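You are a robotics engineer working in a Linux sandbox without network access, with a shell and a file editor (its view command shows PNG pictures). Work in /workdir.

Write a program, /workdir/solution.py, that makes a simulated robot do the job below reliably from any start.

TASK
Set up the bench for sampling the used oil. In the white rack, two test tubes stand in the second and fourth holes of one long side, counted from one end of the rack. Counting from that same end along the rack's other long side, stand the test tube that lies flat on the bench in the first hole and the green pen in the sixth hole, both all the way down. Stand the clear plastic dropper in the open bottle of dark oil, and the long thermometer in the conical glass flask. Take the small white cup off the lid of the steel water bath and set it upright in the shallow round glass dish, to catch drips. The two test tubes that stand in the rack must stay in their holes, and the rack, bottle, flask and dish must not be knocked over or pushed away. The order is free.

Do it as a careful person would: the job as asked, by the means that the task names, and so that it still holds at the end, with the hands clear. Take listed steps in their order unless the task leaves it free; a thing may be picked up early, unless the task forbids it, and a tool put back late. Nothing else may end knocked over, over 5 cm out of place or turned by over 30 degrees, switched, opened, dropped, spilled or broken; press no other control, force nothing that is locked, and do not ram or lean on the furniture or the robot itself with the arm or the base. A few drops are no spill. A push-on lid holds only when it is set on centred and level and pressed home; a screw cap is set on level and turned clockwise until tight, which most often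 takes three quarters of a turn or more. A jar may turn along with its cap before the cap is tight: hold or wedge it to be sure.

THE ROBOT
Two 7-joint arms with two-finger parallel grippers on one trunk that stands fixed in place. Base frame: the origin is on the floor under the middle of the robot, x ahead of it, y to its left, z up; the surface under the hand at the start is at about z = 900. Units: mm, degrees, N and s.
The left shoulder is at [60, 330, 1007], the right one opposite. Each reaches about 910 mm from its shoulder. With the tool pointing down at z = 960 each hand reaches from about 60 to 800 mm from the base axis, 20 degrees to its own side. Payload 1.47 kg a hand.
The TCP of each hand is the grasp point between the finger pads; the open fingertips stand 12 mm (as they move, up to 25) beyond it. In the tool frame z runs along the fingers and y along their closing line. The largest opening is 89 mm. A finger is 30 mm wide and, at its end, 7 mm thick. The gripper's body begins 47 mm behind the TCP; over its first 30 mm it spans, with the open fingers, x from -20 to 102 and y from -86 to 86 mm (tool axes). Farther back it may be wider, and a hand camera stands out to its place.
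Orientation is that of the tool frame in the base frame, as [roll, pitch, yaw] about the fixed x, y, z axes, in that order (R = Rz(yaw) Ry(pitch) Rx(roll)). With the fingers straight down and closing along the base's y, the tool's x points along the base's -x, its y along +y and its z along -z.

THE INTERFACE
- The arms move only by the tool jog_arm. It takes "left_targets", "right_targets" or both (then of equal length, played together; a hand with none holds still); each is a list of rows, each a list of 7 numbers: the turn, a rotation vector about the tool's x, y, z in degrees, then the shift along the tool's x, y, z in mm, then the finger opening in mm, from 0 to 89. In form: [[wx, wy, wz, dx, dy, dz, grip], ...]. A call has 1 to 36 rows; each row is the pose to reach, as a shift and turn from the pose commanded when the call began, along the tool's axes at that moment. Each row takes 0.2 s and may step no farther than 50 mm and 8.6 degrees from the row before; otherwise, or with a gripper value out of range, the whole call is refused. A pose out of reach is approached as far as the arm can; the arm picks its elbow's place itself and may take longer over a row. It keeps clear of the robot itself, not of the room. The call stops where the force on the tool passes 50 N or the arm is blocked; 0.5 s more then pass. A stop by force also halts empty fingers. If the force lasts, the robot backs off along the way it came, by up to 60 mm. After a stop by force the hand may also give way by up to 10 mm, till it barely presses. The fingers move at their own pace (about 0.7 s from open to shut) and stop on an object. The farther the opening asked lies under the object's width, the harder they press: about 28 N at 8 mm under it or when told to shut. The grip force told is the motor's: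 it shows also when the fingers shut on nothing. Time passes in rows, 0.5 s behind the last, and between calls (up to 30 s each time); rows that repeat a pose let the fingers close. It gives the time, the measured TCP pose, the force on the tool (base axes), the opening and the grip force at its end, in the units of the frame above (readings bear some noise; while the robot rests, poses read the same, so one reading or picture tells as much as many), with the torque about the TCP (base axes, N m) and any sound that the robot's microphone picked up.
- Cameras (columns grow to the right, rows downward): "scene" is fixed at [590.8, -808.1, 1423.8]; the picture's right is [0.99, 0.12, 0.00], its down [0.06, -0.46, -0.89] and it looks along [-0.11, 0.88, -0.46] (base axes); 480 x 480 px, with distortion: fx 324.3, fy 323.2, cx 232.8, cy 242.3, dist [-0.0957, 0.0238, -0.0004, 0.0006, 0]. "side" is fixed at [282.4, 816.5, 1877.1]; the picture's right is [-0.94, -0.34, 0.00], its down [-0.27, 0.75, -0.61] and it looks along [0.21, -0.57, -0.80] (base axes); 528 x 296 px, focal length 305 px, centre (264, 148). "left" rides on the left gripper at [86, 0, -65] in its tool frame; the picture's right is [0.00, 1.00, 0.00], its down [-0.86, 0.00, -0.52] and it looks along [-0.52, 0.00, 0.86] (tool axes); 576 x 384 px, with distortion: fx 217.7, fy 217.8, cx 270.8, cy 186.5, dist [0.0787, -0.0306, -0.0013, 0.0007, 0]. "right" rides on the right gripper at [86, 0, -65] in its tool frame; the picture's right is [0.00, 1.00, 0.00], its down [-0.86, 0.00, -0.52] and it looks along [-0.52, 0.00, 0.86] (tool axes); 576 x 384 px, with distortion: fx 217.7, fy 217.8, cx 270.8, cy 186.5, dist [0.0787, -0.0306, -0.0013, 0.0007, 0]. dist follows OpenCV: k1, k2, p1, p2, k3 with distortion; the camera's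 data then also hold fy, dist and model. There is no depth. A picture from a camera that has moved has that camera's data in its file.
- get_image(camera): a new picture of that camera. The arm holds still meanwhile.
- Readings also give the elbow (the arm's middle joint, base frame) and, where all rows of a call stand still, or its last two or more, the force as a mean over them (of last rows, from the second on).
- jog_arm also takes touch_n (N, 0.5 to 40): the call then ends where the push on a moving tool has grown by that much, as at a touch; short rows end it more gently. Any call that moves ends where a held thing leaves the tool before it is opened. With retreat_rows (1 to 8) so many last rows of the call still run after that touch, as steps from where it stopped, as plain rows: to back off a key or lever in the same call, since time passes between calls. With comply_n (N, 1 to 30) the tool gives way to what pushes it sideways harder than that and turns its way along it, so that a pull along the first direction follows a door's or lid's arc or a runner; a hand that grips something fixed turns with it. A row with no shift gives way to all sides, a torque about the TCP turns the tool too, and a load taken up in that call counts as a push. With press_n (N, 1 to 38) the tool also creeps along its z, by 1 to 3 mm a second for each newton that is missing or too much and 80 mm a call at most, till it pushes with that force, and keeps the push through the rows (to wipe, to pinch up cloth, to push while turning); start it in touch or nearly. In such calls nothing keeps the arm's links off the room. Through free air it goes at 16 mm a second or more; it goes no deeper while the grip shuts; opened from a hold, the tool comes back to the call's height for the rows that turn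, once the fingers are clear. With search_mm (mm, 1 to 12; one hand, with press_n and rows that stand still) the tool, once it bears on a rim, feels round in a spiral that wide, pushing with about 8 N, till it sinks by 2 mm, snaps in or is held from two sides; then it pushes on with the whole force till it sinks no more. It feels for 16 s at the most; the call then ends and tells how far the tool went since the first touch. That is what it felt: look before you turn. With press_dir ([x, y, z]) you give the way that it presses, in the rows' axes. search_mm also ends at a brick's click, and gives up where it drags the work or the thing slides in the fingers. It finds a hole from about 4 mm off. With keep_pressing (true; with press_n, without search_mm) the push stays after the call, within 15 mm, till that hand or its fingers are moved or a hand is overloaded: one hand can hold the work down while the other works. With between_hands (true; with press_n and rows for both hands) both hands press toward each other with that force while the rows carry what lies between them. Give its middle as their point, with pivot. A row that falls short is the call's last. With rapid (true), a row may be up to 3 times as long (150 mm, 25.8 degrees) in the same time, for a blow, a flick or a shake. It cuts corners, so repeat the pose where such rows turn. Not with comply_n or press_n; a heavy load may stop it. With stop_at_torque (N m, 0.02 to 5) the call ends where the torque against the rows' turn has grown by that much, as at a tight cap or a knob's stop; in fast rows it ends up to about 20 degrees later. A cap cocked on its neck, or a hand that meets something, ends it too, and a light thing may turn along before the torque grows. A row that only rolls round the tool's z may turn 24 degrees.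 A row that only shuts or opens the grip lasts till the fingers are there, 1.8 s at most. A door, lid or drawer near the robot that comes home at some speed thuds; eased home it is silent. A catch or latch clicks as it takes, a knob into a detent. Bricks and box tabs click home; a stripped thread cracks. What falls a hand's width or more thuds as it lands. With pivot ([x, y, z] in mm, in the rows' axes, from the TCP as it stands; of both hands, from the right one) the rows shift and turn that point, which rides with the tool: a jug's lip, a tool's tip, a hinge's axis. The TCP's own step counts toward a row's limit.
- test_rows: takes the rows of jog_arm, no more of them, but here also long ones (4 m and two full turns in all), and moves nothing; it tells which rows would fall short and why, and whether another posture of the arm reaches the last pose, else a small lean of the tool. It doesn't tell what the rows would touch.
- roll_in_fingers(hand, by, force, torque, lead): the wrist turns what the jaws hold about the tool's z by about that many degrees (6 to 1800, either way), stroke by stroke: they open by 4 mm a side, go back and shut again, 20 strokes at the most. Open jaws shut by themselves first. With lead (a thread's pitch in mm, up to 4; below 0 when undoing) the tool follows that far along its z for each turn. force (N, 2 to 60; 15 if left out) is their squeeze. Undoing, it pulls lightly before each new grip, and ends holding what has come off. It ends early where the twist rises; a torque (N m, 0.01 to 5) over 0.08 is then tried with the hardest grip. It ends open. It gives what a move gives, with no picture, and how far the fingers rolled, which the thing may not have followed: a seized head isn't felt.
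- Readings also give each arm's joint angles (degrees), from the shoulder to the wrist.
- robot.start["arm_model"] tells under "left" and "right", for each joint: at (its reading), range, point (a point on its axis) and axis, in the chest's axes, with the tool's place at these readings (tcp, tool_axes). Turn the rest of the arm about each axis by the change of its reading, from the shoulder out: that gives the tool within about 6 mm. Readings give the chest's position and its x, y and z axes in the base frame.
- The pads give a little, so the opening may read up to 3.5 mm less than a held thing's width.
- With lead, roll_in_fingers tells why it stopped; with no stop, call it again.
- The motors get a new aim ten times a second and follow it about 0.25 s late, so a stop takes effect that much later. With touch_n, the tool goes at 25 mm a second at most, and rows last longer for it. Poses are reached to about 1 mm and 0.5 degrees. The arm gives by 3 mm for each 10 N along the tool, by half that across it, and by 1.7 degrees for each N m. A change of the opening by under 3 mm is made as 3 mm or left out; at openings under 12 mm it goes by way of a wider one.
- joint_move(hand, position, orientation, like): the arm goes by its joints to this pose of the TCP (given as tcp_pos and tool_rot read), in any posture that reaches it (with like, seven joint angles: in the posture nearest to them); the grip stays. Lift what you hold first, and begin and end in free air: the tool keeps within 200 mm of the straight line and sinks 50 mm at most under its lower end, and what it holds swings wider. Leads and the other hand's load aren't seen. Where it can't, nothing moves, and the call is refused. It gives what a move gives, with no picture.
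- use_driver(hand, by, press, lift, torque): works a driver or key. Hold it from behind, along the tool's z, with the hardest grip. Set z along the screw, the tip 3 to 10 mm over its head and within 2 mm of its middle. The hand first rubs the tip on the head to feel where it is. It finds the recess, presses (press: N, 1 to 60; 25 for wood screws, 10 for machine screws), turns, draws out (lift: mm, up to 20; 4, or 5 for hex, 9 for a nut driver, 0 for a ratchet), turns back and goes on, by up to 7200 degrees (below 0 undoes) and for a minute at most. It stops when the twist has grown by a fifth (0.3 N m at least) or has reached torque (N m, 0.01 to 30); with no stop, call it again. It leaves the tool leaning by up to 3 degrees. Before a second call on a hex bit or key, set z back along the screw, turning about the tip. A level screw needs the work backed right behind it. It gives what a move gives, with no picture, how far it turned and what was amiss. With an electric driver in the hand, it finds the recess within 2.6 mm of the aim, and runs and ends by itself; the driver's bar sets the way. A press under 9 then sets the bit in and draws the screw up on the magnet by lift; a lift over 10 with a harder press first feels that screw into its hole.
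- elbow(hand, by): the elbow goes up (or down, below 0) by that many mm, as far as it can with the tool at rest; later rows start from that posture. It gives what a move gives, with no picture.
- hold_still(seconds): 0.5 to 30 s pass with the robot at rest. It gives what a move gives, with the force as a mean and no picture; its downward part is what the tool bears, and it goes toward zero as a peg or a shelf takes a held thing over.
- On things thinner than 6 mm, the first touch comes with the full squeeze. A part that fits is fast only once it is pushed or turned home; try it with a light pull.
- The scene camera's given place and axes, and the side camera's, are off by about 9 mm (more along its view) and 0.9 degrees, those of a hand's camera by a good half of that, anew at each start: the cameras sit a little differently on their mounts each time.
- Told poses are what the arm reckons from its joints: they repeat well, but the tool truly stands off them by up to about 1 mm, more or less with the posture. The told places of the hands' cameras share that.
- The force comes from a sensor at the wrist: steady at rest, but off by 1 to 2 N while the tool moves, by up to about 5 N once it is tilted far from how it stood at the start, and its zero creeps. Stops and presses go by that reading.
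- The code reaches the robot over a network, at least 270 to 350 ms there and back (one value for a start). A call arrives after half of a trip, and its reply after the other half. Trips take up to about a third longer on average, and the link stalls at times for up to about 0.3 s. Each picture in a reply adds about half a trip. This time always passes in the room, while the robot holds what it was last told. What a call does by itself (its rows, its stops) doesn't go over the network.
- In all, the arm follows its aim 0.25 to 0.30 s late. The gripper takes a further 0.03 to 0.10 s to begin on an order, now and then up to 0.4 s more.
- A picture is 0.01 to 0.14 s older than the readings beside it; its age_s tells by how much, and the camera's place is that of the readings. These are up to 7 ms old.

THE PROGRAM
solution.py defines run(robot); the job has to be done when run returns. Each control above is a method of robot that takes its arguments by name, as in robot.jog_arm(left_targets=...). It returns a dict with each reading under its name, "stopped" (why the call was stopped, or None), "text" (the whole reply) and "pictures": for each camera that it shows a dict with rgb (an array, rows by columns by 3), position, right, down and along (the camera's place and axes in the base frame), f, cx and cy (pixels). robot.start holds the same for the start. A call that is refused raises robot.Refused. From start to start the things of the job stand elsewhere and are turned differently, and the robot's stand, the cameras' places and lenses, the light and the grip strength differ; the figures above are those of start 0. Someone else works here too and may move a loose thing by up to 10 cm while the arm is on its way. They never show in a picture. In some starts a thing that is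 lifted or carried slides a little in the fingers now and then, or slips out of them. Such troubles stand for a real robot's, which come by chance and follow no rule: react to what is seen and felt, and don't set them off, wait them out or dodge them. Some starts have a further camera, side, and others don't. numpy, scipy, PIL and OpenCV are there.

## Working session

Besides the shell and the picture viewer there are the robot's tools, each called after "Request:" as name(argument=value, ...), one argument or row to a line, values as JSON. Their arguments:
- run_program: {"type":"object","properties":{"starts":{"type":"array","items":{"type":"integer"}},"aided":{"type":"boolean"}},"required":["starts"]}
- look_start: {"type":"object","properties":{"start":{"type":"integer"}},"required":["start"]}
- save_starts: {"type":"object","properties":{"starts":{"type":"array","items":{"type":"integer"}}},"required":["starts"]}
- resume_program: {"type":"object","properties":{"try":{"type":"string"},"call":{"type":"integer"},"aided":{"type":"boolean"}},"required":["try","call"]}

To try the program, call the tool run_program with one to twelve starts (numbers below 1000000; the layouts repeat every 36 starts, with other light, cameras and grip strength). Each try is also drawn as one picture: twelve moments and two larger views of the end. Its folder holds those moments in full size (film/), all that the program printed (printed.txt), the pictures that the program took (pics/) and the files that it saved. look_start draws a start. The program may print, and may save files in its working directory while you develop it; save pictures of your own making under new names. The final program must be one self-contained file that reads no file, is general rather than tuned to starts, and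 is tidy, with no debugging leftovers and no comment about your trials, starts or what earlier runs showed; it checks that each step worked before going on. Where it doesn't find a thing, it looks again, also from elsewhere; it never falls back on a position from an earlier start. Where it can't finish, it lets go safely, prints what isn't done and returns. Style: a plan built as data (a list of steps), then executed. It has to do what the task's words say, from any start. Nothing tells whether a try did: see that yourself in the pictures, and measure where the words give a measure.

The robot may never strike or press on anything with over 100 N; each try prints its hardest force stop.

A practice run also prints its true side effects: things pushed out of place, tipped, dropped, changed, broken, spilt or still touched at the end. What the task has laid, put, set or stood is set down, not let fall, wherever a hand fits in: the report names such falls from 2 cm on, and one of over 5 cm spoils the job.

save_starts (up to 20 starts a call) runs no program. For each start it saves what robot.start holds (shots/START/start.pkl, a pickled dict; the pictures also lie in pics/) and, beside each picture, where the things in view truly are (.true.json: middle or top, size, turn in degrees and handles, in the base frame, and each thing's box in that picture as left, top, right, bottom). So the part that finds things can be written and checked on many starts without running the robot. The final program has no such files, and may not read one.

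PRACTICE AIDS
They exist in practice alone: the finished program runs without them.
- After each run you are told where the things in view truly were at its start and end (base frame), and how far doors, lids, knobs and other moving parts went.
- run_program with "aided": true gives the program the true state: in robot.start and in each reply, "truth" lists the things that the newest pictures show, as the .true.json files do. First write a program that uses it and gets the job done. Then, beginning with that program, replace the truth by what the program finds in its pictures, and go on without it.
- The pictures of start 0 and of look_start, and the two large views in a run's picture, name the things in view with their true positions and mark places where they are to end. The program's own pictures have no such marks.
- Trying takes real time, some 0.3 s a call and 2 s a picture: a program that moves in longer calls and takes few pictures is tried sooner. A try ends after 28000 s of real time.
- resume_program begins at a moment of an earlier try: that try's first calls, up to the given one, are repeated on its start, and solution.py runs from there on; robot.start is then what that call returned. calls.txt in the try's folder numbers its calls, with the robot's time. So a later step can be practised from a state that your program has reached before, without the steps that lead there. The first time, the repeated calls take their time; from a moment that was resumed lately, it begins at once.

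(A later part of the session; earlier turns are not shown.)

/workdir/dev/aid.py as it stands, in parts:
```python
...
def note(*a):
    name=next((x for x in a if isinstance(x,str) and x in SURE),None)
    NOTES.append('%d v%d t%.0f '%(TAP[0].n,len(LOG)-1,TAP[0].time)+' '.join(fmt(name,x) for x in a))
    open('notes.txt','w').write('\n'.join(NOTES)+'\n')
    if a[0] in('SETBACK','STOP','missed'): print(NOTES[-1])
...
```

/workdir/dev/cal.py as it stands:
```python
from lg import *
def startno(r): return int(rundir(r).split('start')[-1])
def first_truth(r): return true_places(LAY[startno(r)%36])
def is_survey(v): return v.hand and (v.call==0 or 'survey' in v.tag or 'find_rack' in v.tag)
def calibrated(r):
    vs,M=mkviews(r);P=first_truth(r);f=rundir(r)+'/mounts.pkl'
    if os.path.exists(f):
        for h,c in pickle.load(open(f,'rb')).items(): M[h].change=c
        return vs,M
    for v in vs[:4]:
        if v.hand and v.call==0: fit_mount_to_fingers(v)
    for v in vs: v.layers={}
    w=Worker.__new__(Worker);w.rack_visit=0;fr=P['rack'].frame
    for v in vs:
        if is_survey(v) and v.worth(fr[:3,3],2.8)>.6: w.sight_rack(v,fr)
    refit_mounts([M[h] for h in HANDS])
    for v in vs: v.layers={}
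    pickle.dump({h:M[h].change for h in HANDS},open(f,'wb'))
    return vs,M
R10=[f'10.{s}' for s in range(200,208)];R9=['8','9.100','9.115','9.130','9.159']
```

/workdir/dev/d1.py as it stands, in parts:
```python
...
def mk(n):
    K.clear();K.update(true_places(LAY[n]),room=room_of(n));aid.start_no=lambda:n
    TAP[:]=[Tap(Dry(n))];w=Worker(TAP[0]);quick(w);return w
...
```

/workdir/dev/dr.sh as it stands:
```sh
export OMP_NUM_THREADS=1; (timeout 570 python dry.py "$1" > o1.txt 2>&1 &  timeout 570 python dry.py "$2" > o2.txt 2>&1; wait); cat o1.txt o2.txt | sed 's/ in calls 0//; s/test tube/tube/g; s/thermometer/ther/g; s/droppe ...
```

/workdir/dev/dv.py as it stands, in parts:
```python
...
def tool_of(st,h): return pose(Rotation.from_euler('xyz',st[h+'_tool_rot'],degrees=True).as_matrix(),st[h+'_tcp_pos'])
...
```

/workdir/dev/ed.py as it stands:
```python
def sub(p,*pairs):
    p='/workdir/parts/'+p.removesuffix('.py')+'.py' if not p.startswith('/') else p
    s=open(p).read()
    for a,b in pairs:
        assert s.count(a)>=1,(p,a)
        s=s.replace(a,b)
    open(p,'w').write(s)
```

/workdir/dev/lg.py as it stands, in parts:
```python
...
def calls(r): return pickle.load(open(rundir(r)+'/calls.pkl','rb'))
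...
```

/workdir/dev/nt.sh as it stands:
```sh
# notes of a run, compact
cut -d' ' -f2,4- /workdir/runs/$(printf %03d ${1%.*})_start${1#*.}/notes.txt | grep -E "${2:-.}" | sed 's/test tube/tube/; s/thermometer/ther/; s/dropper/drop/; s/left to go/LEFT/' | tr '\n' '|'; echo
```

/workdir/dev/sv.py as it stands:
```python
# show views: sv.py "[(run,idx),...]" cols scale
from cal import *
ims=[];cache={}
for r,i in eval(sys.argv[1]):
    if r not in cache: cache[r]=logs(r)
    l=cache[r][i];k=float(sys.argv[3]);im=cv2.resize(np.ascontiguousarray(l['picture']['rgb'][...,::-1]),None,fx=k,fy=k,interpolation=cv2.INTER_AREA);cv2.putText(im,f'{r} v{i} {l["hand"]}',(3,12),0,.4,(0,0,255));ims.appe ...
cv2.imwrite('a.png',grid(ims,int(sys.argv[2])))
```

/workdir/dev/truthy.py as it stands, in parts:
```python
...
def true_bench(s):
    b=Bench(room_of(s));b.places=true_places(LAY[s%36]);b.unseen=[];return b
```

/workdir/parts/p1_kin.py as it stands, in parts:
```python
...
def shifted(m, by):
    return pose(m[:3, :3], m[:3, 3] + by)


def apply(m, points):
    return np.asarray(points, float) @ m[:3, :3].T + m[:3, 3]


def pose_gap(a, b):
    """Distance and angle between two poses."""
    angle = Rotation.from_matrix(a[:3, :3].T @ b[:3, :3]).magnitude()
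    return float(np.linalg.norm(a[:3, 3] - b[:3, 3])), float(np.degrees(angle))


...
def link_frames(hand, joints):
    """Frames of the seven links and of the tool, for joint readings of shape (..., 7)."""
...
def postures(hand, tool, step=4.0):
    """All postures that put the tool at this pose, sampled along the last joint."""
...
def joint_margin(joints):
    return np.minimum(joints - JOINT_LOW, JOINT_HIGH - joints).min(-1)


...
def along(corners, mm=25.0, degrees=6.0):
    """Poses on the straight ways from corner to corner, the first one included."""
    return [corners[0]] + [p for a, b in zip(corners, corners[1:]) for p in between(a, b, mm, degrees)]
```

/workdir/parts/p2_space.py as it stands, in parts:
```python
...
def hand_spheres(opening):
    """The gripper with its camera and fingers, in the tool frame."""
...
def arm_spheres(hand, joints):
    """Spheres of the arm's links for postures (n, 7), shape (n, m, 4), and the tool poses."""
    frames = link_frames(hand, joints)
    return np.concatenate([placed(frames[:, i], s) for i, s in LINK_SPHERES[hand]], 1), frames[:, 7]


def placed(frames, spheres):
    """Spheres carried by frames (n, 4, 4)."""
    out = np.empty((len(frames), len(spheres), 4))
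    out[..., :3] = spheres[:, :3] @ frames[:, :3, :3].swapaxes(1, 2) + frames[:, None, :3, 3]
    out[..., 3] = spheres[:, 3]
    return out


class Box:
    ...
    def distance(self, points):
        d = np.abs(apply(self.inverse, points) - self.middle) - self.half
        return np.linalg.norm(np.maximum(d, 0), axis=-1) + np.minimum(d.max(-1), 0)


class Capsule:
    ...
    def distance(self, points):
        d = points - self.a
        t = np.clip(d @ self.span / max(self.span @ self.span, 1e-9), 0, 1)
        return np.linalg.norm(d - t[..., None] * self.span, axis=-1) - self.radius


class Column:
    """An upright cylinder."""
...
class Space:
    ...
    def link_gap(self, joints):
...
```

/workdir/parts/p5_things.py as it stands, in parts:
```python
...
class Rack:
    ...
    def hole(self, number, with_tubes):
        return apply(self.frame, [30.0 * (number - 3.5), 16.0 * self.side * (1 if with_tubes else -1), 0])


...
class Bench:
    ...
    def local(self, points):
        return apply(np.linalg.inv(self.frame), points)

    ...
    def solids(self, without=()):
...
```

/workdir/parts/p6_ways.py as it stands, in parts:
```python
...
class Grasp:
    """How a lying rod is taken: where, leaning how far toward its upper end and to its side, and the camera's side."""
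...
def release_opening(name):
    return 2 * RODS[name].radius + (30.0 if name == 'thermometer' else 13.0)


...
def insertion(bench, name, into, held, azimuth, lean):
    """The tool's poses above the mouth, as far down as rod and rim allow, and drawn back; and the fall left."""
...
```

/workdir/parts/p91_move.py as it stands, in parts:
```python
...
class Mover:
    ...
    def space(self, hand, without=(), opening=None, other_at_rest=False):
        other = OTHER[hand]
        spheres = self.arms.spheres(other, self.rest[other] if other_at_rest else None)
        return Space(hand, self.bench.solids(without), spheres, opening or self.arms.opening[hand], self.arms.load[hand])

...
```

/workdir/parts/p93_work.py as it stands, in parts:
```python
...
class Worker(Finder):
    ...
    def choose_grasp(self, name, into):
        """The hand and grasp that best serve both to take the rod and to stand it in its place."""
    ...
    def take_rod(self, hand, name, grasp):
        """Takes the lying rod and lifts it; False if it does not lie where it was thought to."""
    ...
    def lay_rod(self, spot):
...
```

View /workdir/dev/a.png

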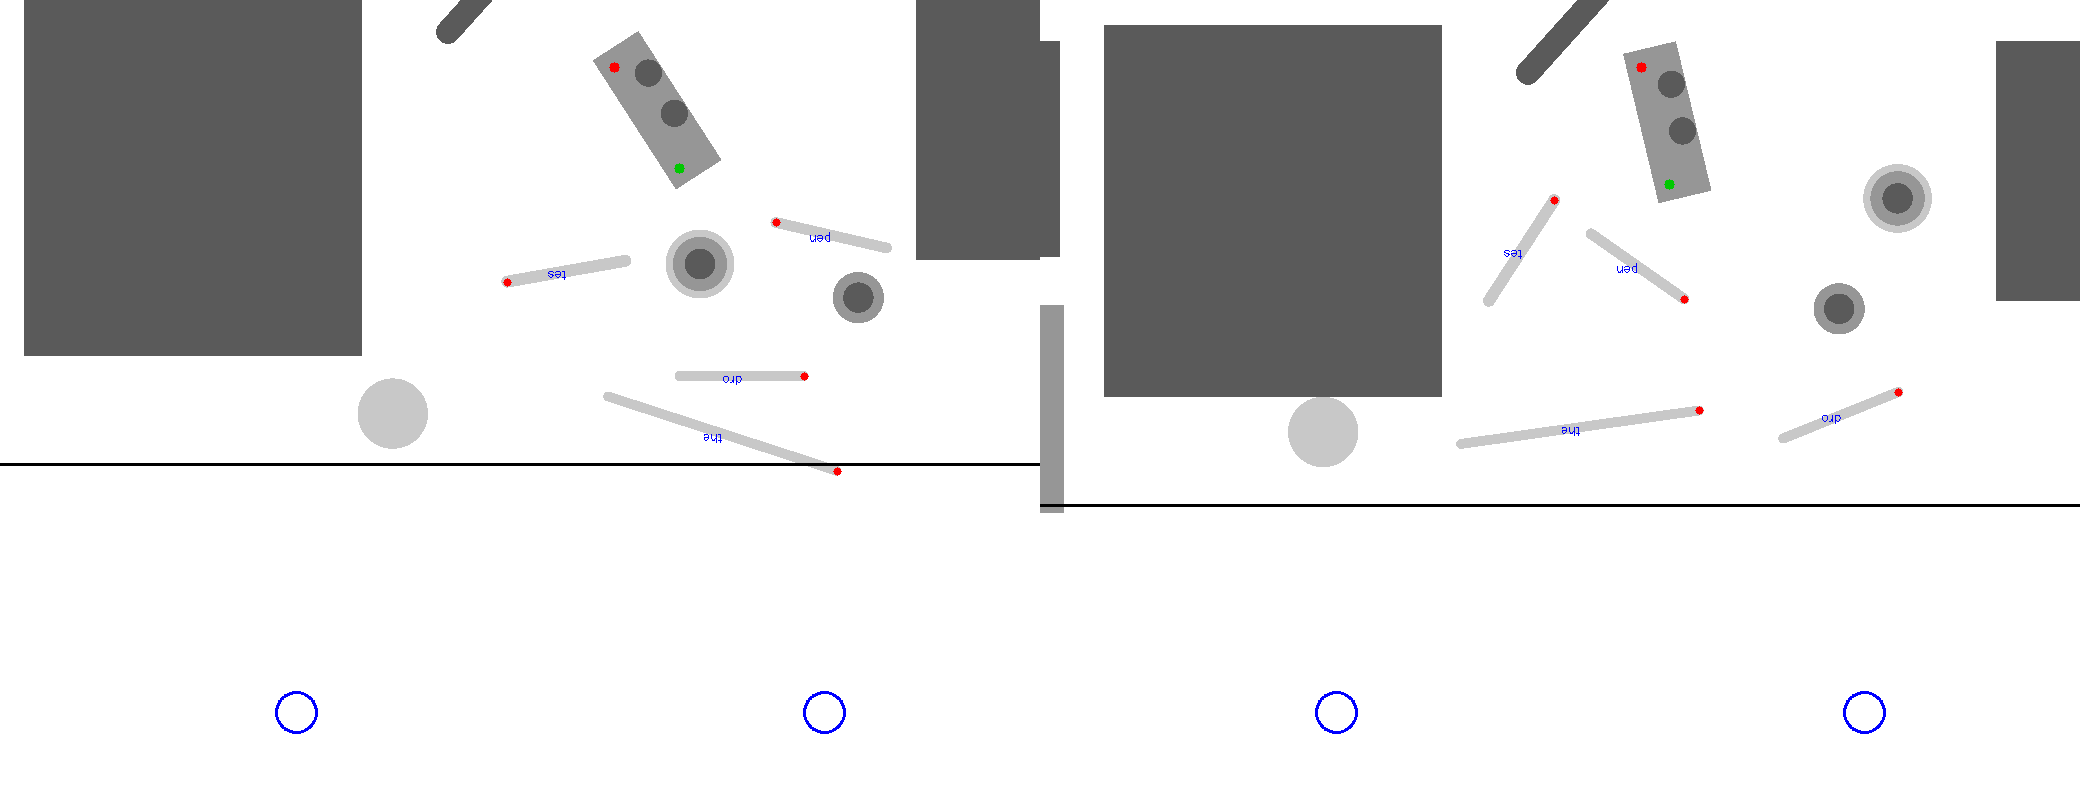

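```bash
cd /workdir/dev; cat > e6.py <<'E'
from ed import sub
sub('p5_things',("Column(place.hole(k, True), 17.0, TUBE_TOP)","Column(place.hole(k, True), 13.0, TUBE_TOP)"),
("{'rack': 16.0,","{'rack': 14.0,"))
sub('p6_ways',("(30.0 if name == 'thermometer' else 13.0)","(30.0 if name == 'thermometer' else 11.0)"),
("for off in range(-108, 109, 12):","for off in (*range(-108, -40, 12), *range(-42, 43, 6), *range(48, 109, 12)):"))
sub('p93_work',("""        for _ in range(7):
            cost, hand, grasp = self.choose_grasp(name, into)
            note('grasp', name, cost, hand, grasp)
            if cost > 45:
""","""        \"\"\"Takes a rod and stands it in its place; one that lies awkwardly is first laid down elsewhere.\"\"\"
        shifted_already = False
        for _ in range(6):
            cost, hand, grasp = self.choose_grasp(name, into)
            note('grasp', name, cost, hand, grasp)
            if hand is None or (cost > 45 and not shifted_already):
"""),
("""                if shift_cost < cost + 10:
                    if self.take_rod(shifter, name, first):
                        self.lay_rod(spot)
""","""                if shift_cost < cost:
                    if self.take_rod(shifter, name, first):
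                        self.lay_rod(spot)
                        shifted_already = True
"""))
E
python e6.py; python d1.py "[2,25]" "test tube" rack | grep -v "None r.*None$"
```

```text
== 2
g122 p0 l take 0 None ins 10 30 r take 0 None ins 7 23
g110 p0 l take 0 None ins 11 29 r take 0 None ins 7 21
g122 p15 l take 0 None ins 11 None r take 0 None ins 7 23
g110 p15 l take 0 None ins 11 29 r take 0 None ins 7 23
g122 p-12 l take 5 12 ins 12 47 r take 5 14 ins 7 39
== 25
g122 p0 l take 0 None ins 2 51 r take 0 None ins 2 None
g110 p0 l take 0 None ins 2 51 r take 0 None ins 2 None
g122 p15 l take 0 None ins 2 46 r take 0 None ins 2 None
g110 p15 l take 0 None ins 2 49 r take 0 None ins 2 None
```

```bash
cd /workdir/dev; cat > d2.py <<'E'
from d1 import *
w=mk(int(sys.argv[1]));name,into='test tube','rack';B=w.bench;rod=B.places[name]
allS=B.solids((name,into))
for g in(Grasp(122,0),Grasp(110,15),Grasp(122,30),Grasp(122,45,True)):
  held=g.held(name,rod);print(aid.fmt(name,g))
  for az in range(-90,61,10):
    ab,dn,bk,fall=insertion(B,name,into,held,az,0)
    sp=placed(np.array(along([ab,dn,bk,shifted(bk,60*UP)],12.)),hand_spheres(release_opening(name)))
    gs=[gap(sp,[s]).min() for s in allS];k=int(np.argmin(gs));o=[]
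    for h in HANDS:
        q=postures(h,dn,3.);q2=postures(h,ab,3.);S=w.space(h,(name,),40.,True)
        o.append('%s %s'%(h[0],'%d/%d'%(S.link_gap(q).max(),joint_margin(q).max()) if len(q) and len(q2) else '-'))
    if o!=['l -','r -']: print(az,'%.0f'%gs[k],type(allS[k]).__name__,getattr(allS[k],'radius',''),*o,end=' | ')
  print()
E
python d2.py 25
```

```text
g122 p0
-50 -10 Capsule 25 l -11/32 r - | -40 7 Capsule 25 l 23/32 r - | -30 4 Column 13.0 l 63/30 r - | -20 -5 Column 13.0 l 54/31 r 54/37 | -10 -18 Column 13.0 l 32/32 r 32/43 | 0 -24 Column 13.0 l 14/31 r 14/38 | 10 -29 Column 13.0 l - r 10/49 | 20 -31 Column 13.0 l - r 10/47 | 30 -35 Column 13.0 l - r 9/48 | 40 -31 Column 13.0 l - r 18/37 | 50 -32 Column 13.0 l - r 35/42 | 60 -26 Column 13.0 l - r 16/35 | 
g110 p15
-40 7 Capsule 25 l 27/36 r - | -30 5 Column 13.0 l 66/37 r - | -20 -4 Column 13.0 l 60/37 r - | -10 -18 Column 13.0 l 60/36 r 60/47 | 0 -25 Column 13.0 l - r 48/52 | 10 -29 Column 13.0 l - r 43/54 | 20 -31 Column 13.0 l - r 33/54 | 30 -35 Column 13.0 l - r 28/54 | 40 -31 Column 13.0 l - r 29/52 | 50 -32 Column 13.0 l - r 36/45 | 
g122 p30
10 -8 Column 13.0 l - r 55/48 | 20 -13 Column 13.0 l - r 47/49 | 30 -20 Column 13.0 l - r 44/48 | 
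g122 p45 cf
```

```bash
cd /workdir/dev; python - <<'E'
from ed import sub
sub('p6_ways',("release_opening(name), 4.0, 20.0)","release_opening(name), 1.0, 20.0)"))
E
M=q G='grasp|shift|None|follow|SETB' bash dr.sh "[2,26]" "[25,32]"; cat ../solution.py
```

```text
 2|real 29|[tube 58.9 right g122 p-12] [shift tube 40.4 right g75 p0 cf] [tube 27.6 right g122 p0] [pen inf None None] [shift pen 40.2 right g43 p0 cf] [pen 17.8 left g114 p0] [drop 19.0 right g137 p0] [ther 11.9 left g195 p0] ['v37', 't268']|
 26|real 97|[tube 34.5 right g122 p0] [pen 25.7 right g114 p25] [drop 55.3 right g137 p-10] [shift drop 75.2 right g132 p-20] [ther 61.4 right g195 p12] [shift ther 58.6 right g48 p-15 cf] [ther 33.1 right g195 p24] ['v35', 't233']|
 25|real 33|[tube inf None None] [shift tube 73.0 right g75 p0 cf r-10] [tube 42.9 left g110 p15] [pen 17.7 right g114 p0] [drop 22.2 right g137 p0] [ther 18.4 right g195 p0] ['v35', 't257']|
 32|real 39|[tube inf None None] [shift tube 40.5 right g75 p0 r10] [tube 17.6 right g122 p0] [pen 34.5 right g104 p0] [drop inf None None] [shift drop 46.3 right g132 p0 cf] [drop 26.2 right g137 p0] [ther 40.2 right g255 p24] ['v37', 't239']|import sys
sys.path.insert(0,'/workdir/dev')
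from aid import run
```

Request:
run_program(
  starts=[385,386,392,362,381,387],
  aided=true,
)

```text
start 385: the program ran to its end; ended at 587 s after 228 calls; force stops 0; side effects: none; picture: runs/012_start385/film.png
truly, at the start (base frame, mm): pen middle [617.0, -47.0, 905.0], turned -125.0 degrees; rk top [720.0, -86.0, 904.0], turned -166.0 degrees; dropper middle [431.0, -301.0, 907.0], turned -68.0 degrees; used engine oil bottle middle [564.0, -299.0, 966.0], turned 132.0 degrees; lab thermometer middle [416.0, 25.0, 905.0], turned 98.0 degrees; conical flask middle [702.0, -372.0, 972.0], turned 151.0 degrees; test tube middle [637.0, 98.0, 908.0], turned 147.0 degrees; rk top [867.0, -51.0, 904.0], turned -166.0 degrees; small white cup middle [569.0, 585.0, 1198.0], turned -90.0 degrees; petri dish middle [410.0, 346.0, 907.0], turned -90.0 degrees; test tube middle [847.0, -85.0, 979.0], turned 67.0 degrees; test tube middle [789.0, -99.0, 979.0], turned 68.0 degrees; warming bath return hose middle [673.0, 280.0, 1283.0]; steel bath lid middle [565.0, 410.0, 1207.0], turned -90.0 degrees
truly, at the end (base frame, mm): pen middle [714.0, -79.0, 974.0], turned -39.0 degrees; rk top [720.0, -86.0, 904.0], turned -167.0 degrees; dropper middle [561.0, -300.0, 981.0], turned 24.0 degrees; used engine oil bottle middle [564.0, -299.0, 966.0], turned 132.0 degrees; lab thermometer middle [693.0, -366.0, 1053.0], turned 134.0 degrees; conical flask middle [702.0, -372.0, 972.0], turned 151.0 degrees; test tube middle [863.0, -47.0, 979.0], turned -179.0 degrees; rk top [867.0, -51.0, 904.0], turned -167.0 degrees; small white cup middle [408.0, 348.0, 915.0], turned 163.0 degrees; petri dish middle [410.0, 346.0, 907.0],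 turned -90.0 degrees; test tube middle [848.0, -85.0, 979.0], turned 68.0 degrees; test tube middle [789.0, -99.0, 979.0], turned 68.0 degrees; air pump knob middle [418.0, 753.0, 1004.0], turned to 0.0 degrees (shut 0.0, open 270.0)
truly, parts that move: air pump knob turns from 0 (shut) to 270 (open) degrees: 0 at the start, 0 to 0 on the way, 0 at the end; centrifuge speed knob turns from 0 (shut) to 270 (open) degrees: 0 at the start, 0 to 0 on the way, 0 at the end; centrifuge power button slides from 0 (shut) to 2 (open) mm: -0 at the start, -0 to -0 on the way, -0 at the end; centrifuge lid turns from 0 (shut) to 100 (open) degrees: -0 at the start, -0 to -0 on the way, -0 at the end; warming bath socket flap turns from 0 (shut) to 115 (open) degrees: 28.3 at the start, 28.3 to 28.3 on the way, 28.3 at the end; spare socket flap turns from 0 (shut) to 115 (open) degrees: -0 at the start, -0 to -0 on the way, -0 at the end; rotameter valve turns from 0 (shut) to 270 (open) degrees: 0 at the start, 0 to 0 on the way, 0 at the end; centre boss thumb screw turns from 0 (shut) to 180 (open) degrees: -0 at the start, -0 to -0 on the way, -0 at the end
real 1283 in calls 928

start 386: the program ran to its end; ended at 464 s after 186 calls; force stops 0; side effects: none; picture: runs/012_start386/film.png
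truly, at the start (base frame, mm): pen middle [330.0, -422.0, 905.0], turned -177.0 degrees; rk top [325.0, -560.0, 904.0], turned 154.0 degrees; dropper middle [163.0, -525.0, 907.0], turned -110.0 degrees; used engine oil bottle middle [200.0, -646.0, 966.0], turned -62.0 degrees; lab thermometer middle [240.0, -344.0, 905.0], turned -136.0 degrees; conical flask middle [480.0, -748.0, 972.0], turned -132.0 degrees; test tube middle [446.0, -452.0, 908.0], turned -133.0 degrees; rk top [460.0, -626.0, 904.0], turned 154.0 degrees; small white cup middle [852.0, -24.0, 1198.0], turned -135.0 degrees; petri dish middle [542.0, -59.0, 907.0], turned 87.0 degrees; test tube middle [423.0, -640.0, 979.0], turned 28.0 degrees; test tube middle [369.0, -614.0, 979.0], turned 28.0 degrees; steel bath lid middle [724.0, -144.0, 1207.0], turned -135.0 degrees
truly, at the end (base frame, mm): pen middle [333.0, -555.0, 974.0], turned -172.0 degrees; rk top [325.0, -560.0, 904.0], turned 154.0 degrees; dropper middle [198.0, -647.0, 981.0], turned 24.0 degrees; used engine oil bottle middle [201.0, -646.0, 966.0], turned -63.0 degrees; lab thermometer middle [470.0, -744.0, 1054.0], turned 159.0 degrees; conical flask middle [480.0, -748.0, 972.0], turned -132.0 degrees; test tube middle [460.0, -620.0, 979.0], turned 134.0 degrees; rk top [460.0, -626.0, 904.0], turned 154.0 degrees; small white cup middle [541.0, -59.0, 915.0], turned -152.0 degrees; petri dish middle [542.0, -59.0, 907.0], turned 87.0 degrees; test tube middle [423.0, -640.0, 979.0], turned 28.0 degrees; test tube middle [369.0, -614.0, 979.0], turned 28.0 degrees
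truly, parts that move: centrifuge lid turns from 0 (shut) to 100 (open) degrees: -0 at the start, -0 to -0 on the way, -0 at the end; centrifuge power button slides from 0 (shut) to 2 (open) mm: -0 at the start, -0 to -0 on the way, -0 at the end; centrifuge speed knob turns from 0 (shut) to 270 (open) degrees: 0 at the start, 0 to 0 on the way, 0 at the end; warming bath socket flap turns from 0 (shut) to 115 (open) degrees: 28.3 at the start, 28.3 to 28.3 on the way, 28.3 at the end; warming bath switch turns from -10 (shut) to 10 (open) degrees: 10 at the start, 10 to 10 on the way, 10 at the end; warming bath temperature knob turns from 0 (shut) to 270 (open) degrees: 98 at the start, 98 to 98 on the way, 98 at the end; rotameter valve turns from 0 (shut) to 270 (open) degrees: 0 at the start, 0 to 0 on the way, 0 at the end; air pump knob turns from 0 (shut) to 270 (open) degrees: 0 at the start, 0 to 0 on the way, 0 at the end
real 1092 in calls 749

start 392: the program ran to its end; ended at 936 s after 500 calls; force stops 0; side effects: none; picture: runs/012_start392/film.png
truly, at the start (base frame, mm): pen middle [371.0, -470.0, 905.0], turned 42.0 degrees; rk top [413.0, -655.0, 904.0], turned -130.0 degrees; dropper middle [190.0, -747.0, 907.0], turned 136.0 degrees; used engine oil bottle middle [243.0, -617.0, 966.0], turned 90.0 degrees; lab thermometer middle [155.0, -511.0, 905.0], turned 53.0 degrees; conical flask middle [279.0, -881.0, 972.0], turned -43.0 degrees; test tube middle [588.0, -411.0, 908.0], turned -44.0 degrees; rk top [509.0, -539.0, 904.0], turned -130.0 degrees; small white cup middle [887.0, -60.0, 1198.0], turned -135.0 degrees; petri dish middle [630.0, -67.0, 907.0], turned 171.0 degrees; test tube middle [514.0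, -578.0, 979.0], turned 104.0 degrees; test tube middle [476.0, -625.0, 979.0], turned 104.0 degrees
truly, at the end (base frame, mm): pen middle [412.0, -647.0, 974.0], turned -88.0 degrees; rk top [413.0, -655.0, 904.0], turned -130.0 degrees; dropper middle [240.0, -617.0, 981.0], turned 8.0 degrees; used engine oil bottle middle [243.0, -617.0, 966.0], turned 90.0 degrees; lab thermometer middle [274.0, -891.0, 1053.0], turned -124.0 degrees; conical flask middle [279.0, -881.0, 972.0], turned -43.0 degrees; test tube middle [507.0, -534.0, 979.0], turned 93.0 degrees; rk top [509.0, -539.0, 904.0], turned -130.0 degrees; small white cup middle [887.0, -60.0, 1198.0], turned -135.0 degrees; petri dish middle [630.0, -67.0, 907.0], turned 171.0 degrees; test tube middle [514.0, -578.0, 979.0], turned 104.0 degrees; test tube middle [476.0, -625.0, 979.0], turned 104.0 degrees
truly, parts that move: rotameter valve turns from 0 (shut) to 270 (open) degrees: 0 at the start, 0 to 0 on the way, 0 at the end; air pump knob turns from 0 (shut) to 270 (open) degrees: 0 at the start, 0 to 0 on the way, 0 at the end; centrifuge lid turns from 0 (shut) to 100 (open) degrees: -0 at the start, -0 to -0 on the way, -0 at the end; spare socket flap turns from 0 (shut) to 115 (open) degrees: -0 at the start, -0 to -0 on the way, -0 at the end; centrifuge speed knob turns from 0 (shut) to 270 (open) degrees: 0 at the start, 0 to 0 on the way, 0 at the end; centrifuge power button slides from 0 (shut) to 2 (open) mm: -0 at the start, -0 to -0 on the way, -0 at the end; upper boss wing screw turns from 0 (shut) to 180 (open) degrees: 0 at the start, 0 to 0 on the way, 0 at the end; upper boss thumb screw turns from 0 (shut) to 180 (open) degrees: -0 at the start, -0 to -0 on the way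, -0 at the end
175 v46 t412 missed cup 5.5 43.7
186 v49 t429 missed cup 5.8 43.7
197 v52 t446 missed cup 5.4 43.7
210 v56 t466 missed cup 5.2 43.7
216 v58 t473 SETBACK Setback there is no way to take the cup
223 v60 t485 missed cup 5.2 43.7
236 v64 t503 missed cup 5.4 43.7
249 v68 t523 missed cup 5.2 43.7
260 v71 t539 missed cup 5.5 43.7
264 v72 t543 SETBACK Setback there is no way to take the cup
271 v74 t554 missed cup 5.4 43.7
282 v77 t570 missed cup 5.5 43.7
293 v80 t586 missed cup 5.3 43.7
304 v83 t603 missed cup 5.5 43.7
308 v84 t607 SETBACK Setback there is no way to take the cup
344 v92 t692 missed cup 5.4 43.7
357 v96 t712 missed cup 5.0 43.7
368 v99 t730 missed cup 5.4 43.7
397 v105 t784 missed cup 5.5 43.7
403 v107 t790 SETBACK Setback there is no way to take the cup
410 v109 t801 missed cup 5.4 43.7
421 v112 t819 missed cup 5.4 43.7
432 v115 t836 missed cup 5.4 43.7
443 v118 t853 missed cup 5.3 43.7
447 v119 t857 SETBACK Setback there is no way to take the cup
454 v121 t869 missed cup 5.8 43.7
465 v124 t886 missed cup 5.5 43.7
476 v127 t902 missed cup 5.4 43.7
487 v130 t918 missed cup 5.1 43.7
493 v132 t925 SETBACK Setback there is no way to take the cup
Not done: the cup in the dish (there is no way to take the cup).
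real 2012 in calls 1607

start 362: the program ran to its end; ended at 524 s after 243 calls; force stops 0; side effects: none; picture: runs/012_start362/film.png
truly, at the start (base frame, mm): pen middle [656.0, -339.0, 905.0], turned 77.0 degrees; rk top [740.0, -149.0, 904.0], turned -147.0 degrees; dropper middle [480.0, -227.0, 907.0], turned -90.0 degrees; used engine oil bottle middle [578.0, -373.0, 966.0], turned -146.0 degrees; lab thermometer middle [408.0, -203.0, 905.0], turned 72.0 degrees; conical flask middle [620.0, -175.0, 972.0], turned 4.0 degrees; test tube middle [611.0, -8.0, 908.0], turned -80.0 degrees; rk top [867.0, -67.0, 904.0], turned -147.0 degrees; small white cup middle [620.0, 635.0, 1198.0], turned -90.0 degrees; petri dish middle [433.0, 209.0, 907.0], turned 30.0 degrees; test tube middle [860.0, -106.0, 979.0], turned 87.0 degrees; test tube middle [809.0, -138.0, 979.0], turned 87.0 degrees; warming bath return hose middle [723.0, 330.0, 1283.0]
truly, at the end (base frame, mm): pen middle [748.0, -149.0, 974.0], turned 161.0 degrees; rk top [740.0, -149.0, 904.0], turned -147.0 degrees; dropper middle [576.0, -375.0, 981.0], turned 42.0 degrees; used engine oil bottle middle [578.0, -373.0, 966.0], turned -145.0 degrees; lab thermometer middle [559.0, -198.0, 1053.0], turned 145.0 degrees; conical flask middle [567.0, -205.0, 972.0], turned 15.0 degrees; test tube middle [862.0, -64.0, 979.0], turned 138.0 degrees; rk top [867.0, -67.0, 904.0], turned -147.0 degrees; small white cup middle [434.0, 206.0, 915.0], turned -96.0 degrees; petri dish middle [433.0, 209.0, 907.0], turned 30.0 degrees; test tube middle [860.0, -106.0, 979.0], turned 87.0 degrees; test tube middle [810.0, -139.0, 979.0], turned 87.0 degrees
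truly, parts that move: warming bath switch turns from -10 (shut) to 10 (open) degrees: 10 at the start, 10 to 10 on the way, 10 at the end; rotameter valve turns from 0 (shut) to 270 (open) degrees: 0 at the start, 0 to 0 on the way, 0 at the end; air pump knob turns from 0 (shut) to 270 (open) degrees: 0 at the start, 0 to 0 on the way, 0 at the end; centrifuge lid turns from 0 (shut) to 100 (open) degrees: -0 at the start, -0 to -0 on the way, -0 at the end; centrifuge speed knob turns from 0 (shut) to 270 (open) degrees: 0 at the start, 0 to 0 on the way, 0 at the end; centrifuge power button slides from 0 (shut) to 2 (open) mm: -0 at the start, -0 to -0 on the way, -0 at the end; warming bath socket flap turns from 0 (shut) to 115 (open) degrees: 28.3 at the start, 28.3 to 28.3 on the way, 28.3 at the end; warming bath temperature knob turns from 0 (shut) to 270 (open) degrees: 98 at the start, 98 to 98 on the way, 98 at the end
real 1073 in calls 829

start 381: the program ran to its end; ended at 461 s after 201 calls; force stops 0; side effects: none; picture: runs/012_start381/film.png
truly, at the start (base frame, mm): pen middle [745.0, -510.0, 905.0], turned -109.0 degrees; rk top [642.0, -440.0, 904.0], turned -77.0 degrees; dropper middle [577.0, -702.0, 907.0], turned -78.0 degrees; used engine oil bottle middle [502.0, -669.0, 966.0], turned -107.0 degrees; lab thermometer middle [458.0, -441.0, 905.0], turned 101.0 degrees; conical flask middle [895.0, -443.0, 972.0], turned 43.0 degrees; test tube middle [481.0, -205.0, 908.0], turned 108.0 degrees; rk top [609.0, -293.0, 904.0], turned -77.0 degrees; small white cup middle [619.0, 335.0, 1198.0], turned -90.0 degrees; petri dish middle [413.0, 175.0, 907.0], turned -101.0 degrees; test tube middle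 [643.0, -313.0, 979.0], turned 157.0 degrees; test tube middle [656.0, -372.0, 979.0], turned 157.0 degrees; rotameter valve middle [610.0, 403.0, 1288.0], turned to 0.0 degrees (shut 0.0, open 270.0); steel bath lid middle [615.0, 160.0, 1207.0], turned -90.0 degrees; air pump knob middle [468.0, 503.0, 1004.0], turned to 0.0 degrees (shut 0.0, open 270.0); centre boss thumb screw middle [702.0, 488.0, 1226.0], turned to -0.0 degrees (shut 0.0, open 180.0)
truly, at the end (base frame, mm): pen middle [636.0, -441.0, 975.0], turned 6.0 degrees; rk top [642.0, -440.0, 904.0], turned -77.0 degrees; dropper middle [498.0, -667.0, 981.0], turned 17.0 degrees; used engine oil bottle middle [502.0, -669.0, 966.0], turned -107.0 degrees; lab thermometer middle [904.0, -438.0, 1053.0], turned 26.0 degrees; conical flask middle [895.0, -443.0, 972.0], turned 43.0 degrees; test tube middle [609.0, -290.0, 979.0], turned 71.0 degrees; rk top [609.0, -293.0, 904.0], turned -77.0 degrees; small white cup middle [412.0, 176.0, 915.0], turned -90.0 degrees; petri dish middle [413.0, 175.0, 907.0], turned -101.0 degrees; test tube middle [643.0, -313.0, 979.0], turned 157.0 degrees; test tube middle [656.0, -372.0, 979.0], turned 157.0 degrees; air pump knob middle [468.0, 503.0, 1004.0], turned to 0.0 degrees (shut 0.0, open 270.0)
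truly, parts that move: rotameter valve turns from 0 (shut) to 270 (open) degrees: 0 at the start, 0 to 0 on the way, 0 at the end; air pump knob turns from 0 (shut) to 270 (open) degrees: 0 at the start, 0 to 0 on the way, 0 at the end; centre boss thumb screw turns from 0 (shut) to 180 (open) degrees: -0 at the start, -0 to -0 on the way, -0 at the end; warming bath switch turns from -10 (shut) to 10 (open) degrees: 10 at the start, 10 to 10 on the way, 10 at the end; warming bath temperature knob turns from 0 (shut) to 270 (open) degrees: 98 at the start, 98 to 98 on the way, 98 at the end; centrifuge lid turns from 0 (shut) to 100 (open) degrees: -0 at the start, -0 to -0 on the way, -0 at the end; centrifuge speed knob turns from 0 (shut) to 270 (open) degrees: 0 at the start, 0 to 0 on the way, 0 at the end; centrifuge power button slides from 0 (shut) to 2 (open) mm: -0 at the start, -0 to -0 on the way, -0 at the end
real 948 in calls 738

start 387: the program ran to its end; ended at 937 s after 338 calls; force stops 0; side effects: none; picture: runs/012_start387/film.png
truly, at the start (base frame, mm): pen middle [378.0, -243.0, 905.0], turned 161.0 degrees; rk top [771.0, -234.0, 904.0], turned -115.0 degrees; dropper middle [481.0, -60.0, 907.0], turned -92.0 degrees; used engine oil bottle middle [472.0, -433.0, 966.0], turned 140.0 degrees; lab thermometer middle [390.0, -35.0, 905.0], turned 96.0 degrees; conical flask middle [717.0, -342.0, 972.0], turned 156.0 degrees; test tube middle [729.0, 89.0, 908.0], turned -17.0 degrees; rk top [835.0, -97.0, 904.0], turned -115.0 degrees; small white cup middle [570.0, 585.0, 1198.0], turned -90.0 degrees; petri dish middle [361.0, 213.0, 907.0], turned 83.0 degrees; test tube middle [850.0, -134.0,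 979.0], turned 119.0 degrees; test tube middle [825.0, -188.0, 979.0], turned 119.0 degrees; warming bath return hose middle [673.0, 280.0, 1283.0]; steel bath lid middle [565.0, 410.0, 1207.0], turned -90.0 degrees
truly, at the end (base frame, mm): pen middle [764.0, -234.0, 975.0], turned 13.0 degrees; rk top [771.0, -234.0, 904.0], turned -115.0 degrees; dropper middle [472.0, -430.0, 981.0], turned -66.0 degrees; used engine oil bottle middle [472.0, -433.0, 966.0], turned 140.0 degrees; lab thermometer middle [726.0, -336.0, 1054.0], turned 25.0 degrees; conical flask middle [717.0, -342.0, 972.0], turned 156.0 degrees; test tube middle [830.0, -95.0, 979.0], turned 162.0 degrees; rk top [835.0, -97.0, 904.0], turned -115.0 degrees; small white cup middle [358.0, 213.0, 915.0], turned -76.0 degrees; petri dish middle [361.0, 213.0, 907.0], turned 83.0 degrees; test tube middle [850.0, -134.0, 979.0], turned 119.0 degrees; test tube middle [825.0, -188.0, 979.0], turned 119.0 degrees; air pump knob middle [418.0, 753.0, 1004.0], turned to 0.0 degrees (shut 0.0, open 270.0)
truly, parts that move: rotameter valve turns from 0 (shut) to 270 (open) degrees: 0 at the start, 0 to 0 on the way, 0 at the end; air pump knob turns from 0 (shut) to 270 (open) degrees: 0 at the start, 0 to 0 on the way, 0 at the end; centrifuge speed knob turns from 0 (shut) to 270 (open) degrees: 0 at the start, 0 to 0 on the way, 0 at the end; centrifuge power button slides from 0 (shut) to 2 (open) mm: -0 at the start, -0 to -0 on the way, -0 at the end; centrifuge lid turns from 0 (shut) to 100 (open) degrees: -0 at the start, -0 to -0 on the way, -0 at the end; warming bath socket flap turns from 0 (shut) to 115 (open) degrees: 28.3 at the start, 28.3 to 28.3 on the way, 28.3 at the end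; spare socket flap turns from 0 (shut) to 115 (open) degrees: -0 at the start, -0 to -0 on the way, -0 at the end; warming bath switch turns from -10 (shut) to 10 (open) degrees: 10 at the start, 10 to 10 on the way, 10 at the end
137 v52 t456 SETBACK Missing the test tube is not to be seen
real 1976 in calls 1403
```

```bash
cd /workdir/dev; bash nt.sh 12.387 | cut -c1-2600; for s in 385 386 362 381; do bash nt.sh 12.$s 'left to go [^0]* -?[1-9][0-9.]* |in place|e-?[1-9][0-9]+[.,]|refused|SETB|missed|shift| 1.0$'; done; python - <<'E'
from cal import *
C=calls('12.392')
for i in range(168,178):
    n,k,r,T,dt=C[i]
    if 'right_tcp_pos' in r: print(i,n,r['right_tcp_pos'],r['right_tool_rot'],r['right_wrist_force'],r['right_moment'],r['right_joint angles'],(r['stopped'] or '')[:30])
E
```

```text
v15 rack 0.64|v19 standing tubes 0.92|v19 bottle e0.1 0.49 1.0|v19 flask e1.1 0.26 1.0|v20 flask e0.8 0.27 1.0|v21 flask e1.0 0.29 1.0|v22 flask e0.9 0.29 1.0|v22 dish e2.3 0.33 1.0|v22 pen e0,-0.3,0d 0.76 0.27|v22 ther e-6,1.2,-1d 0.60 0.20|v22 drop e-1,-2.7,2d 0.69 0.35|v22 tube e1,-4.0,-0d 0.29 0.04|v23 tube e1,-4.0,-0d 0.25 0.01|v24 tube e2,-1.8,-180d 0.23 0.00|v25 tube e-1,-0.4,-1d 0.23 0.03|v34 tube e2,-1.0,0d 0.25 0.04|v35 tube e2,-1.0,0d 0.22 0.01|v36 tube e2,-1.0,0d 0.21 0.00|v37 tube e2,-1.0,0d 0.23 0.03|v49 tube e2,-1.1,1d 0.32 0.07|v50 tube e1,-2.7,1d 0.24 0.02|v51 tube e3,-3.1,180d 0.21 0.00|v52 tube e2,-1.1,1d 0.25 0.02|v52 SETBACK Missing the tube is not to be seen|v52 grasp pen 14.7 right g114 p0|v53 lies pen e-2,-0.4,-0d 0.81|v54 lies pen e-2,-1.9,-0d 0.79|v54 grip pen -1.00 12.2|v55 stands rack e1.7 0.68 0.64|v56 over rack 0.01 0.02|v57 LEFT pen 0.00 -1.7|v58 in place pen 0.33|v58 grasp drop 20.6 right g137 p0|v59 lies drop e-2,-0.3,0d 0.74|v60 lies drop e-1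,-0.8,1d 0.67|v60 grip drop -1.2 12.9|v61 stands bottle e1.8 0.71 1.9|v62 over bottle 0.00 0.12|v63 LEFT drop 0.00 -2.9|v64 in place drop 0.44|v65 cup e0.3 0.70 1.0|v65 cup left -30|v66 stands cup e0.6 0.17|v67 cup e0.9 0.55 1.0|v67 cup left -30|v68 stands cup e0.6 0.14|v69 stands cup e0.9 0.24|v70 stands dish e2.7 0.60 3.6|v71 over dish 0.52 0.52|v71 LEFT cup -1.9|v72 in place cup 0.61|v72 grasp ther 14.8 right g195 p0|v73 lies ther e-0,0.1,-0d 0.78|v74 lies ther e83,-27.4,-2d 0.01|v76 ther e3,0.3,1d 0.63 0.31|v76 grasp ther 12.0 right g195 p0|v77 lies ther e1,0.2,0d 0.82|v78 lies ther e-0,-0.3,0d 0.83|v78 grip ther -0.90 10.8|v79 stands flask e0.9 0.46 0.09|v79 refused joint_move it found no way there; nothing moved|v80 over flask 0.00 0.15|v81 LEFT ther 0.00 0.70|v82 in place ther 0.52|v94 tube e1,-1.7,2d 0.32 0.09|v95 tube e1,-1.3,2d 0.23 0.02|v96 tube e1,-1.7,2d 0.28 0.05|v97 tube e-1,-1.1,-0d 0.27 0.03|v97 grasp tube inf None None|v97 shift tube 59.8 right g45 p-20 r10|v98 lies tube e-1,-1.1,1d 0.32|v99 lies tube e1,-4.6,4d 0.41|v99 grip tube -0.74 14.0|v99 grasp tube 23.6 right g122 p0|v100 lies tube e-1,-0.6,-0d 0.66|v101 lies tube e-1,0.4,-1d 0.90|v101 grip tube -1.2 16.1|v102 stands rack e1.0 0.53 1.3|v103 over rack 0.01 0.06|v104 LEFT tube 0.00 -0.20|v105 in place tube 0.25|
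v18 bottle e0.7 0.45 1.0|v18 flask e0.8 0.26 1.0|v19 flask e0.5 0.26 1.0|v20 flask e0.7 0.27 1.0|v21 flask e0.6 0.26 1.0|v21 dish e1.3 0.54 1.0|v24 shift tube 74.4 right g75 p0 cf r-10|v32 LEFT tube 6.0 -4.8|v33 in place tube 0.61|v39 in place pen 0.55|v45 in place drop 0.30|v46 cup e1.1 0.73 1.0|v48 cup e1.0 0.47 1.0|v53 in place cup 0.48|v55 refused joint_move it found no way there; nothing moved|v59 in place ther 0.18|v60 in place ther 0.29|
v19 bottle e1.8 0.45 1.0|v19 flask e4.7 0.34 1.0|v19 dish e0.8 0.57 1.0|v25 in place tube 0.24|v31 in place pen 0.32|v31 shift drop 70.9 right g132 p0|v37 in place drop 0.45|v38 cup e3.5 0.59 1.0|v43 in place cup 0.63|v43 shift ther 59.1 right g48 p-15 cf|v51 in place ther 0.75|
v17 bottle e0.5 0.21 1.0|v18 bottle e1.1 0.30 1.0|v18 flask e0.1 0.35 1.0|v18 dish e1.1 0.63 1.0|v18 shift tube 40.5 right g75 p0 cf|v26 LEFT tube 6.0 -1.5|v27 in place tube 0.30|v27 shift pen 41.0 right g23 p0 cf|v35 in place pen 0.67|v37 refused joint_move it found no way there; nothing moved|v37 refused joint_move it found no way there; nothing moved|v37 refused joint_move it found no way there; nothing moved|v37 refused joint_move it found no way there; nothing moved|v37 refused joint_move it found no way there; nothing moved|v37 refused joint_move it found no way there; nothing moved|v37 refused joint_move it found no way there; nothing moved|v37 refused joint_move it found no way there; nothing moved|v37 refused joint_move it found no way there; nothing moved|v37 refused joint_move it found no way there; nothing moved|v41 in place drop 0.35|v42 cup e3.0 0.46 1.0|v47 in place cup 0.67|v49 refused joint_move it found no way there; nothing moved|v50 stands flask e84.3 0.04 22.6|v51 stands flask e53.4 0.07 13.5|v53 flask e2.7 0.47 1.0|v53 refused joint_move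 it found no way there; nothing moved|v56 in place ther 0.47|
v18 bottle e0.7 0.42 1.0|v18 flask e1.6 0.47 1.0|v18 dish e1.4 0.42 1.0|v24 in place tube 0.16|v25 in place tube 0.38|v25 shift pen 48.3 right g71 p0 cf r-6|v33 in place pen 0.56|v39 in place drop 0.39|v40 cup e0.9 0.71 1.0|v42 cup e0.8 0.52 1.0|v47 in place cup 0.72|v53 in place ther 0.60|
168 joint_move [787.8, -144.2, 1324.0] [-168.2, -57.6, -6.7] [-0.2, -0.5, -0.3] [0.08, -0.13, 0.06] [25.6, 28.8, -17.0, 49.6, 2.1, 44.5, 14.6] 
169 joint_move [825.1, -69.8, 1301.8] [179.5, -67.7, 12.6] [-0.3, -0.1, -0.4] [0.08, -0.14, 0.01] [26.8, 38.6, -14.4, 44.5, 0.5, 30.3, 8.9] 
171 jog_arm [852.5, -63.5, 1270.6] [-179.8, -68.1, 12.0] [-0.2, 0.0, -0.5] [0.06, -0.15, 0.01] [24.1, 48.7, -13.3, 32.5, 1.6, 31.6, 9.1] 
173 jog_arm [863.1, -62.4, 1248.5] [-179.9, -68.2, 11.5] [-0.3, -0.2, -0.5] [0.09, -0.16, 0.02] [24.0, 51.0, -13.8, 32.4, 1.4, 29.5, 10.1] 
174 jog_arm [870.3, -60.1, 1228.1] [-179.8, -68.0, 11.9] [-0.6, -0.1, 0.0] [0.06, -0.12, 0.0] [23.9, 51.9, -13.2, 34.2, 1.5, 26.9, 9.6] stopped in row 10 (right hand)
175 jog_arm [870.5, -60.1, 1228.2] [-179.8, -68.1, 11.9] [-0.2, -0.1, -0.6] [0.09, -0.17, 0.01] [23.9, 51.9, -13.2, 34.2, 1.5, 26.7, 9.6] 
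176 jog_arm [825.2, -69.7, 1302.0] [-179.8, -68.0, 11.9] [0.0, -0.2, -0.3] [0.08, -0.11, 0.03] [26.7, 38.4, -14.0, 44.9, 0.1, 29.8, 9.3] 
177 joint_move [767.8, -95.8, 1319.3] [-179.6, -55.7, 18.5] [0.3, -0.3, -0.9] [0.11, -0.12, 0.03] [27.9, 28.7, -17.6, 48.4, 13.6, 48.3, -5.6] 
```

```bash
cd /workdir/dev; python - <<'E'
from cal import *
C=calls('12.392');print(C[174][2]['stopped']);print(C[174][2]['text'][:600]);print(np.array(C[174][1]['right_targets'])[-3:])
B=true_bench(32);r=C[174][2];q=np.array(r['right_joint angles']);L,T=arm_spheres('right',q[None]);T=tool_of(r,'right')
print('cup in tool',apply(np.linalg.inv(T),B.places['cup']),'fk err',pose_gap(T,link_frames('right',q)[7]))
sp=placed(T[None],hand_spheres(44.))[0]
for s in B.solids(('cup',)):
    d=s.distance(sp[:,:3])-sp[:,3];e=s.distance(L[0,BASE_COLUMN:,:3])-L[0,BASE_COLUMN:,3]
    if d.min()<15: print('hand',type(s).__name__,d.min().round(1),hand_spheres(44.)[d.argmin()],B.local(sp[d.argmin(),:3]))
    if e.min()<40: print('arm',type(s).__name__,e.min().round(1),e.argmin(),B.local(L[0,BASE_COLUMN+e.argmin(),:3]))
E
python sv.py "[('12.392',45),('12.392',46),('12.387',25),('12.387',50),('12.387',98),('12.387',68)]" 2 1.2
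```

```text
stopped in row 10 (right hand): the force on the tool changed by as much as was asked; the commanded pose now lies on the row's line, as far along as the tool got
time: 412.0
left_tcp_pos: [197.6, 566.7, 1263.2]
left_tool_rot: [-179.9, -5.0, 60.8]
left_wrist_force: [0.4, 0.4, 0.7]
left_moment: [-0.05, 0.08, 0.0]
left_gripper_width: 88.7
left_finger_force: 0.0
left_joint angles: [-61.3, -29.9, 0.9, 94.9, 0.3, 110.1, 0.4]
left_elbow: [12.0, 241.1, 1287.2]
right_tcp_pos: [870.3, -60.1, 1228.1]
right_tool_rot: [-179.8, -68.0, 11.9]
right_wrist_force: [-0.6, -0.1, 0.0]
right_moment: [0.06, -0.12, 0.0]
right_gripper_width: 43.7
right_finger_force: 0.0
right_joint angles: [23.9, 51.9, -13.2, 34.2, 1.5, 26.9, 9.6]
right_elbow: [305.0, -235.0, 1148.1]
right join
[[  0.29  -0.16  -0.15 -16.27  -0.5   15.17  44.  ]
 [  0.33  -0.18  -0.17 -18.3   -0.56  17.07  44.  ]
 [  0.36  -0.2   -0.19 -20.34  -0.62  18.97  44.  ]]
cup in tool [-12.51   3.42  22.69] fk err (0.5845890056073165, 0.08681434098082162)
hand Box 11.7 [ -43.    0. -100.   27.] [ 499.12  581.76 1225.69]
arm Box 23.8 40 [ 429.4   450.89 1250.85]
hand Capsule 11.7 [ -7.    30.   -23.98   8.  ] [ 569.94  635.95 1230.55]
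hand Capsule 1.6 [  0.  29. -68.  24.] [ 548.38  604.42 1253.54]
```

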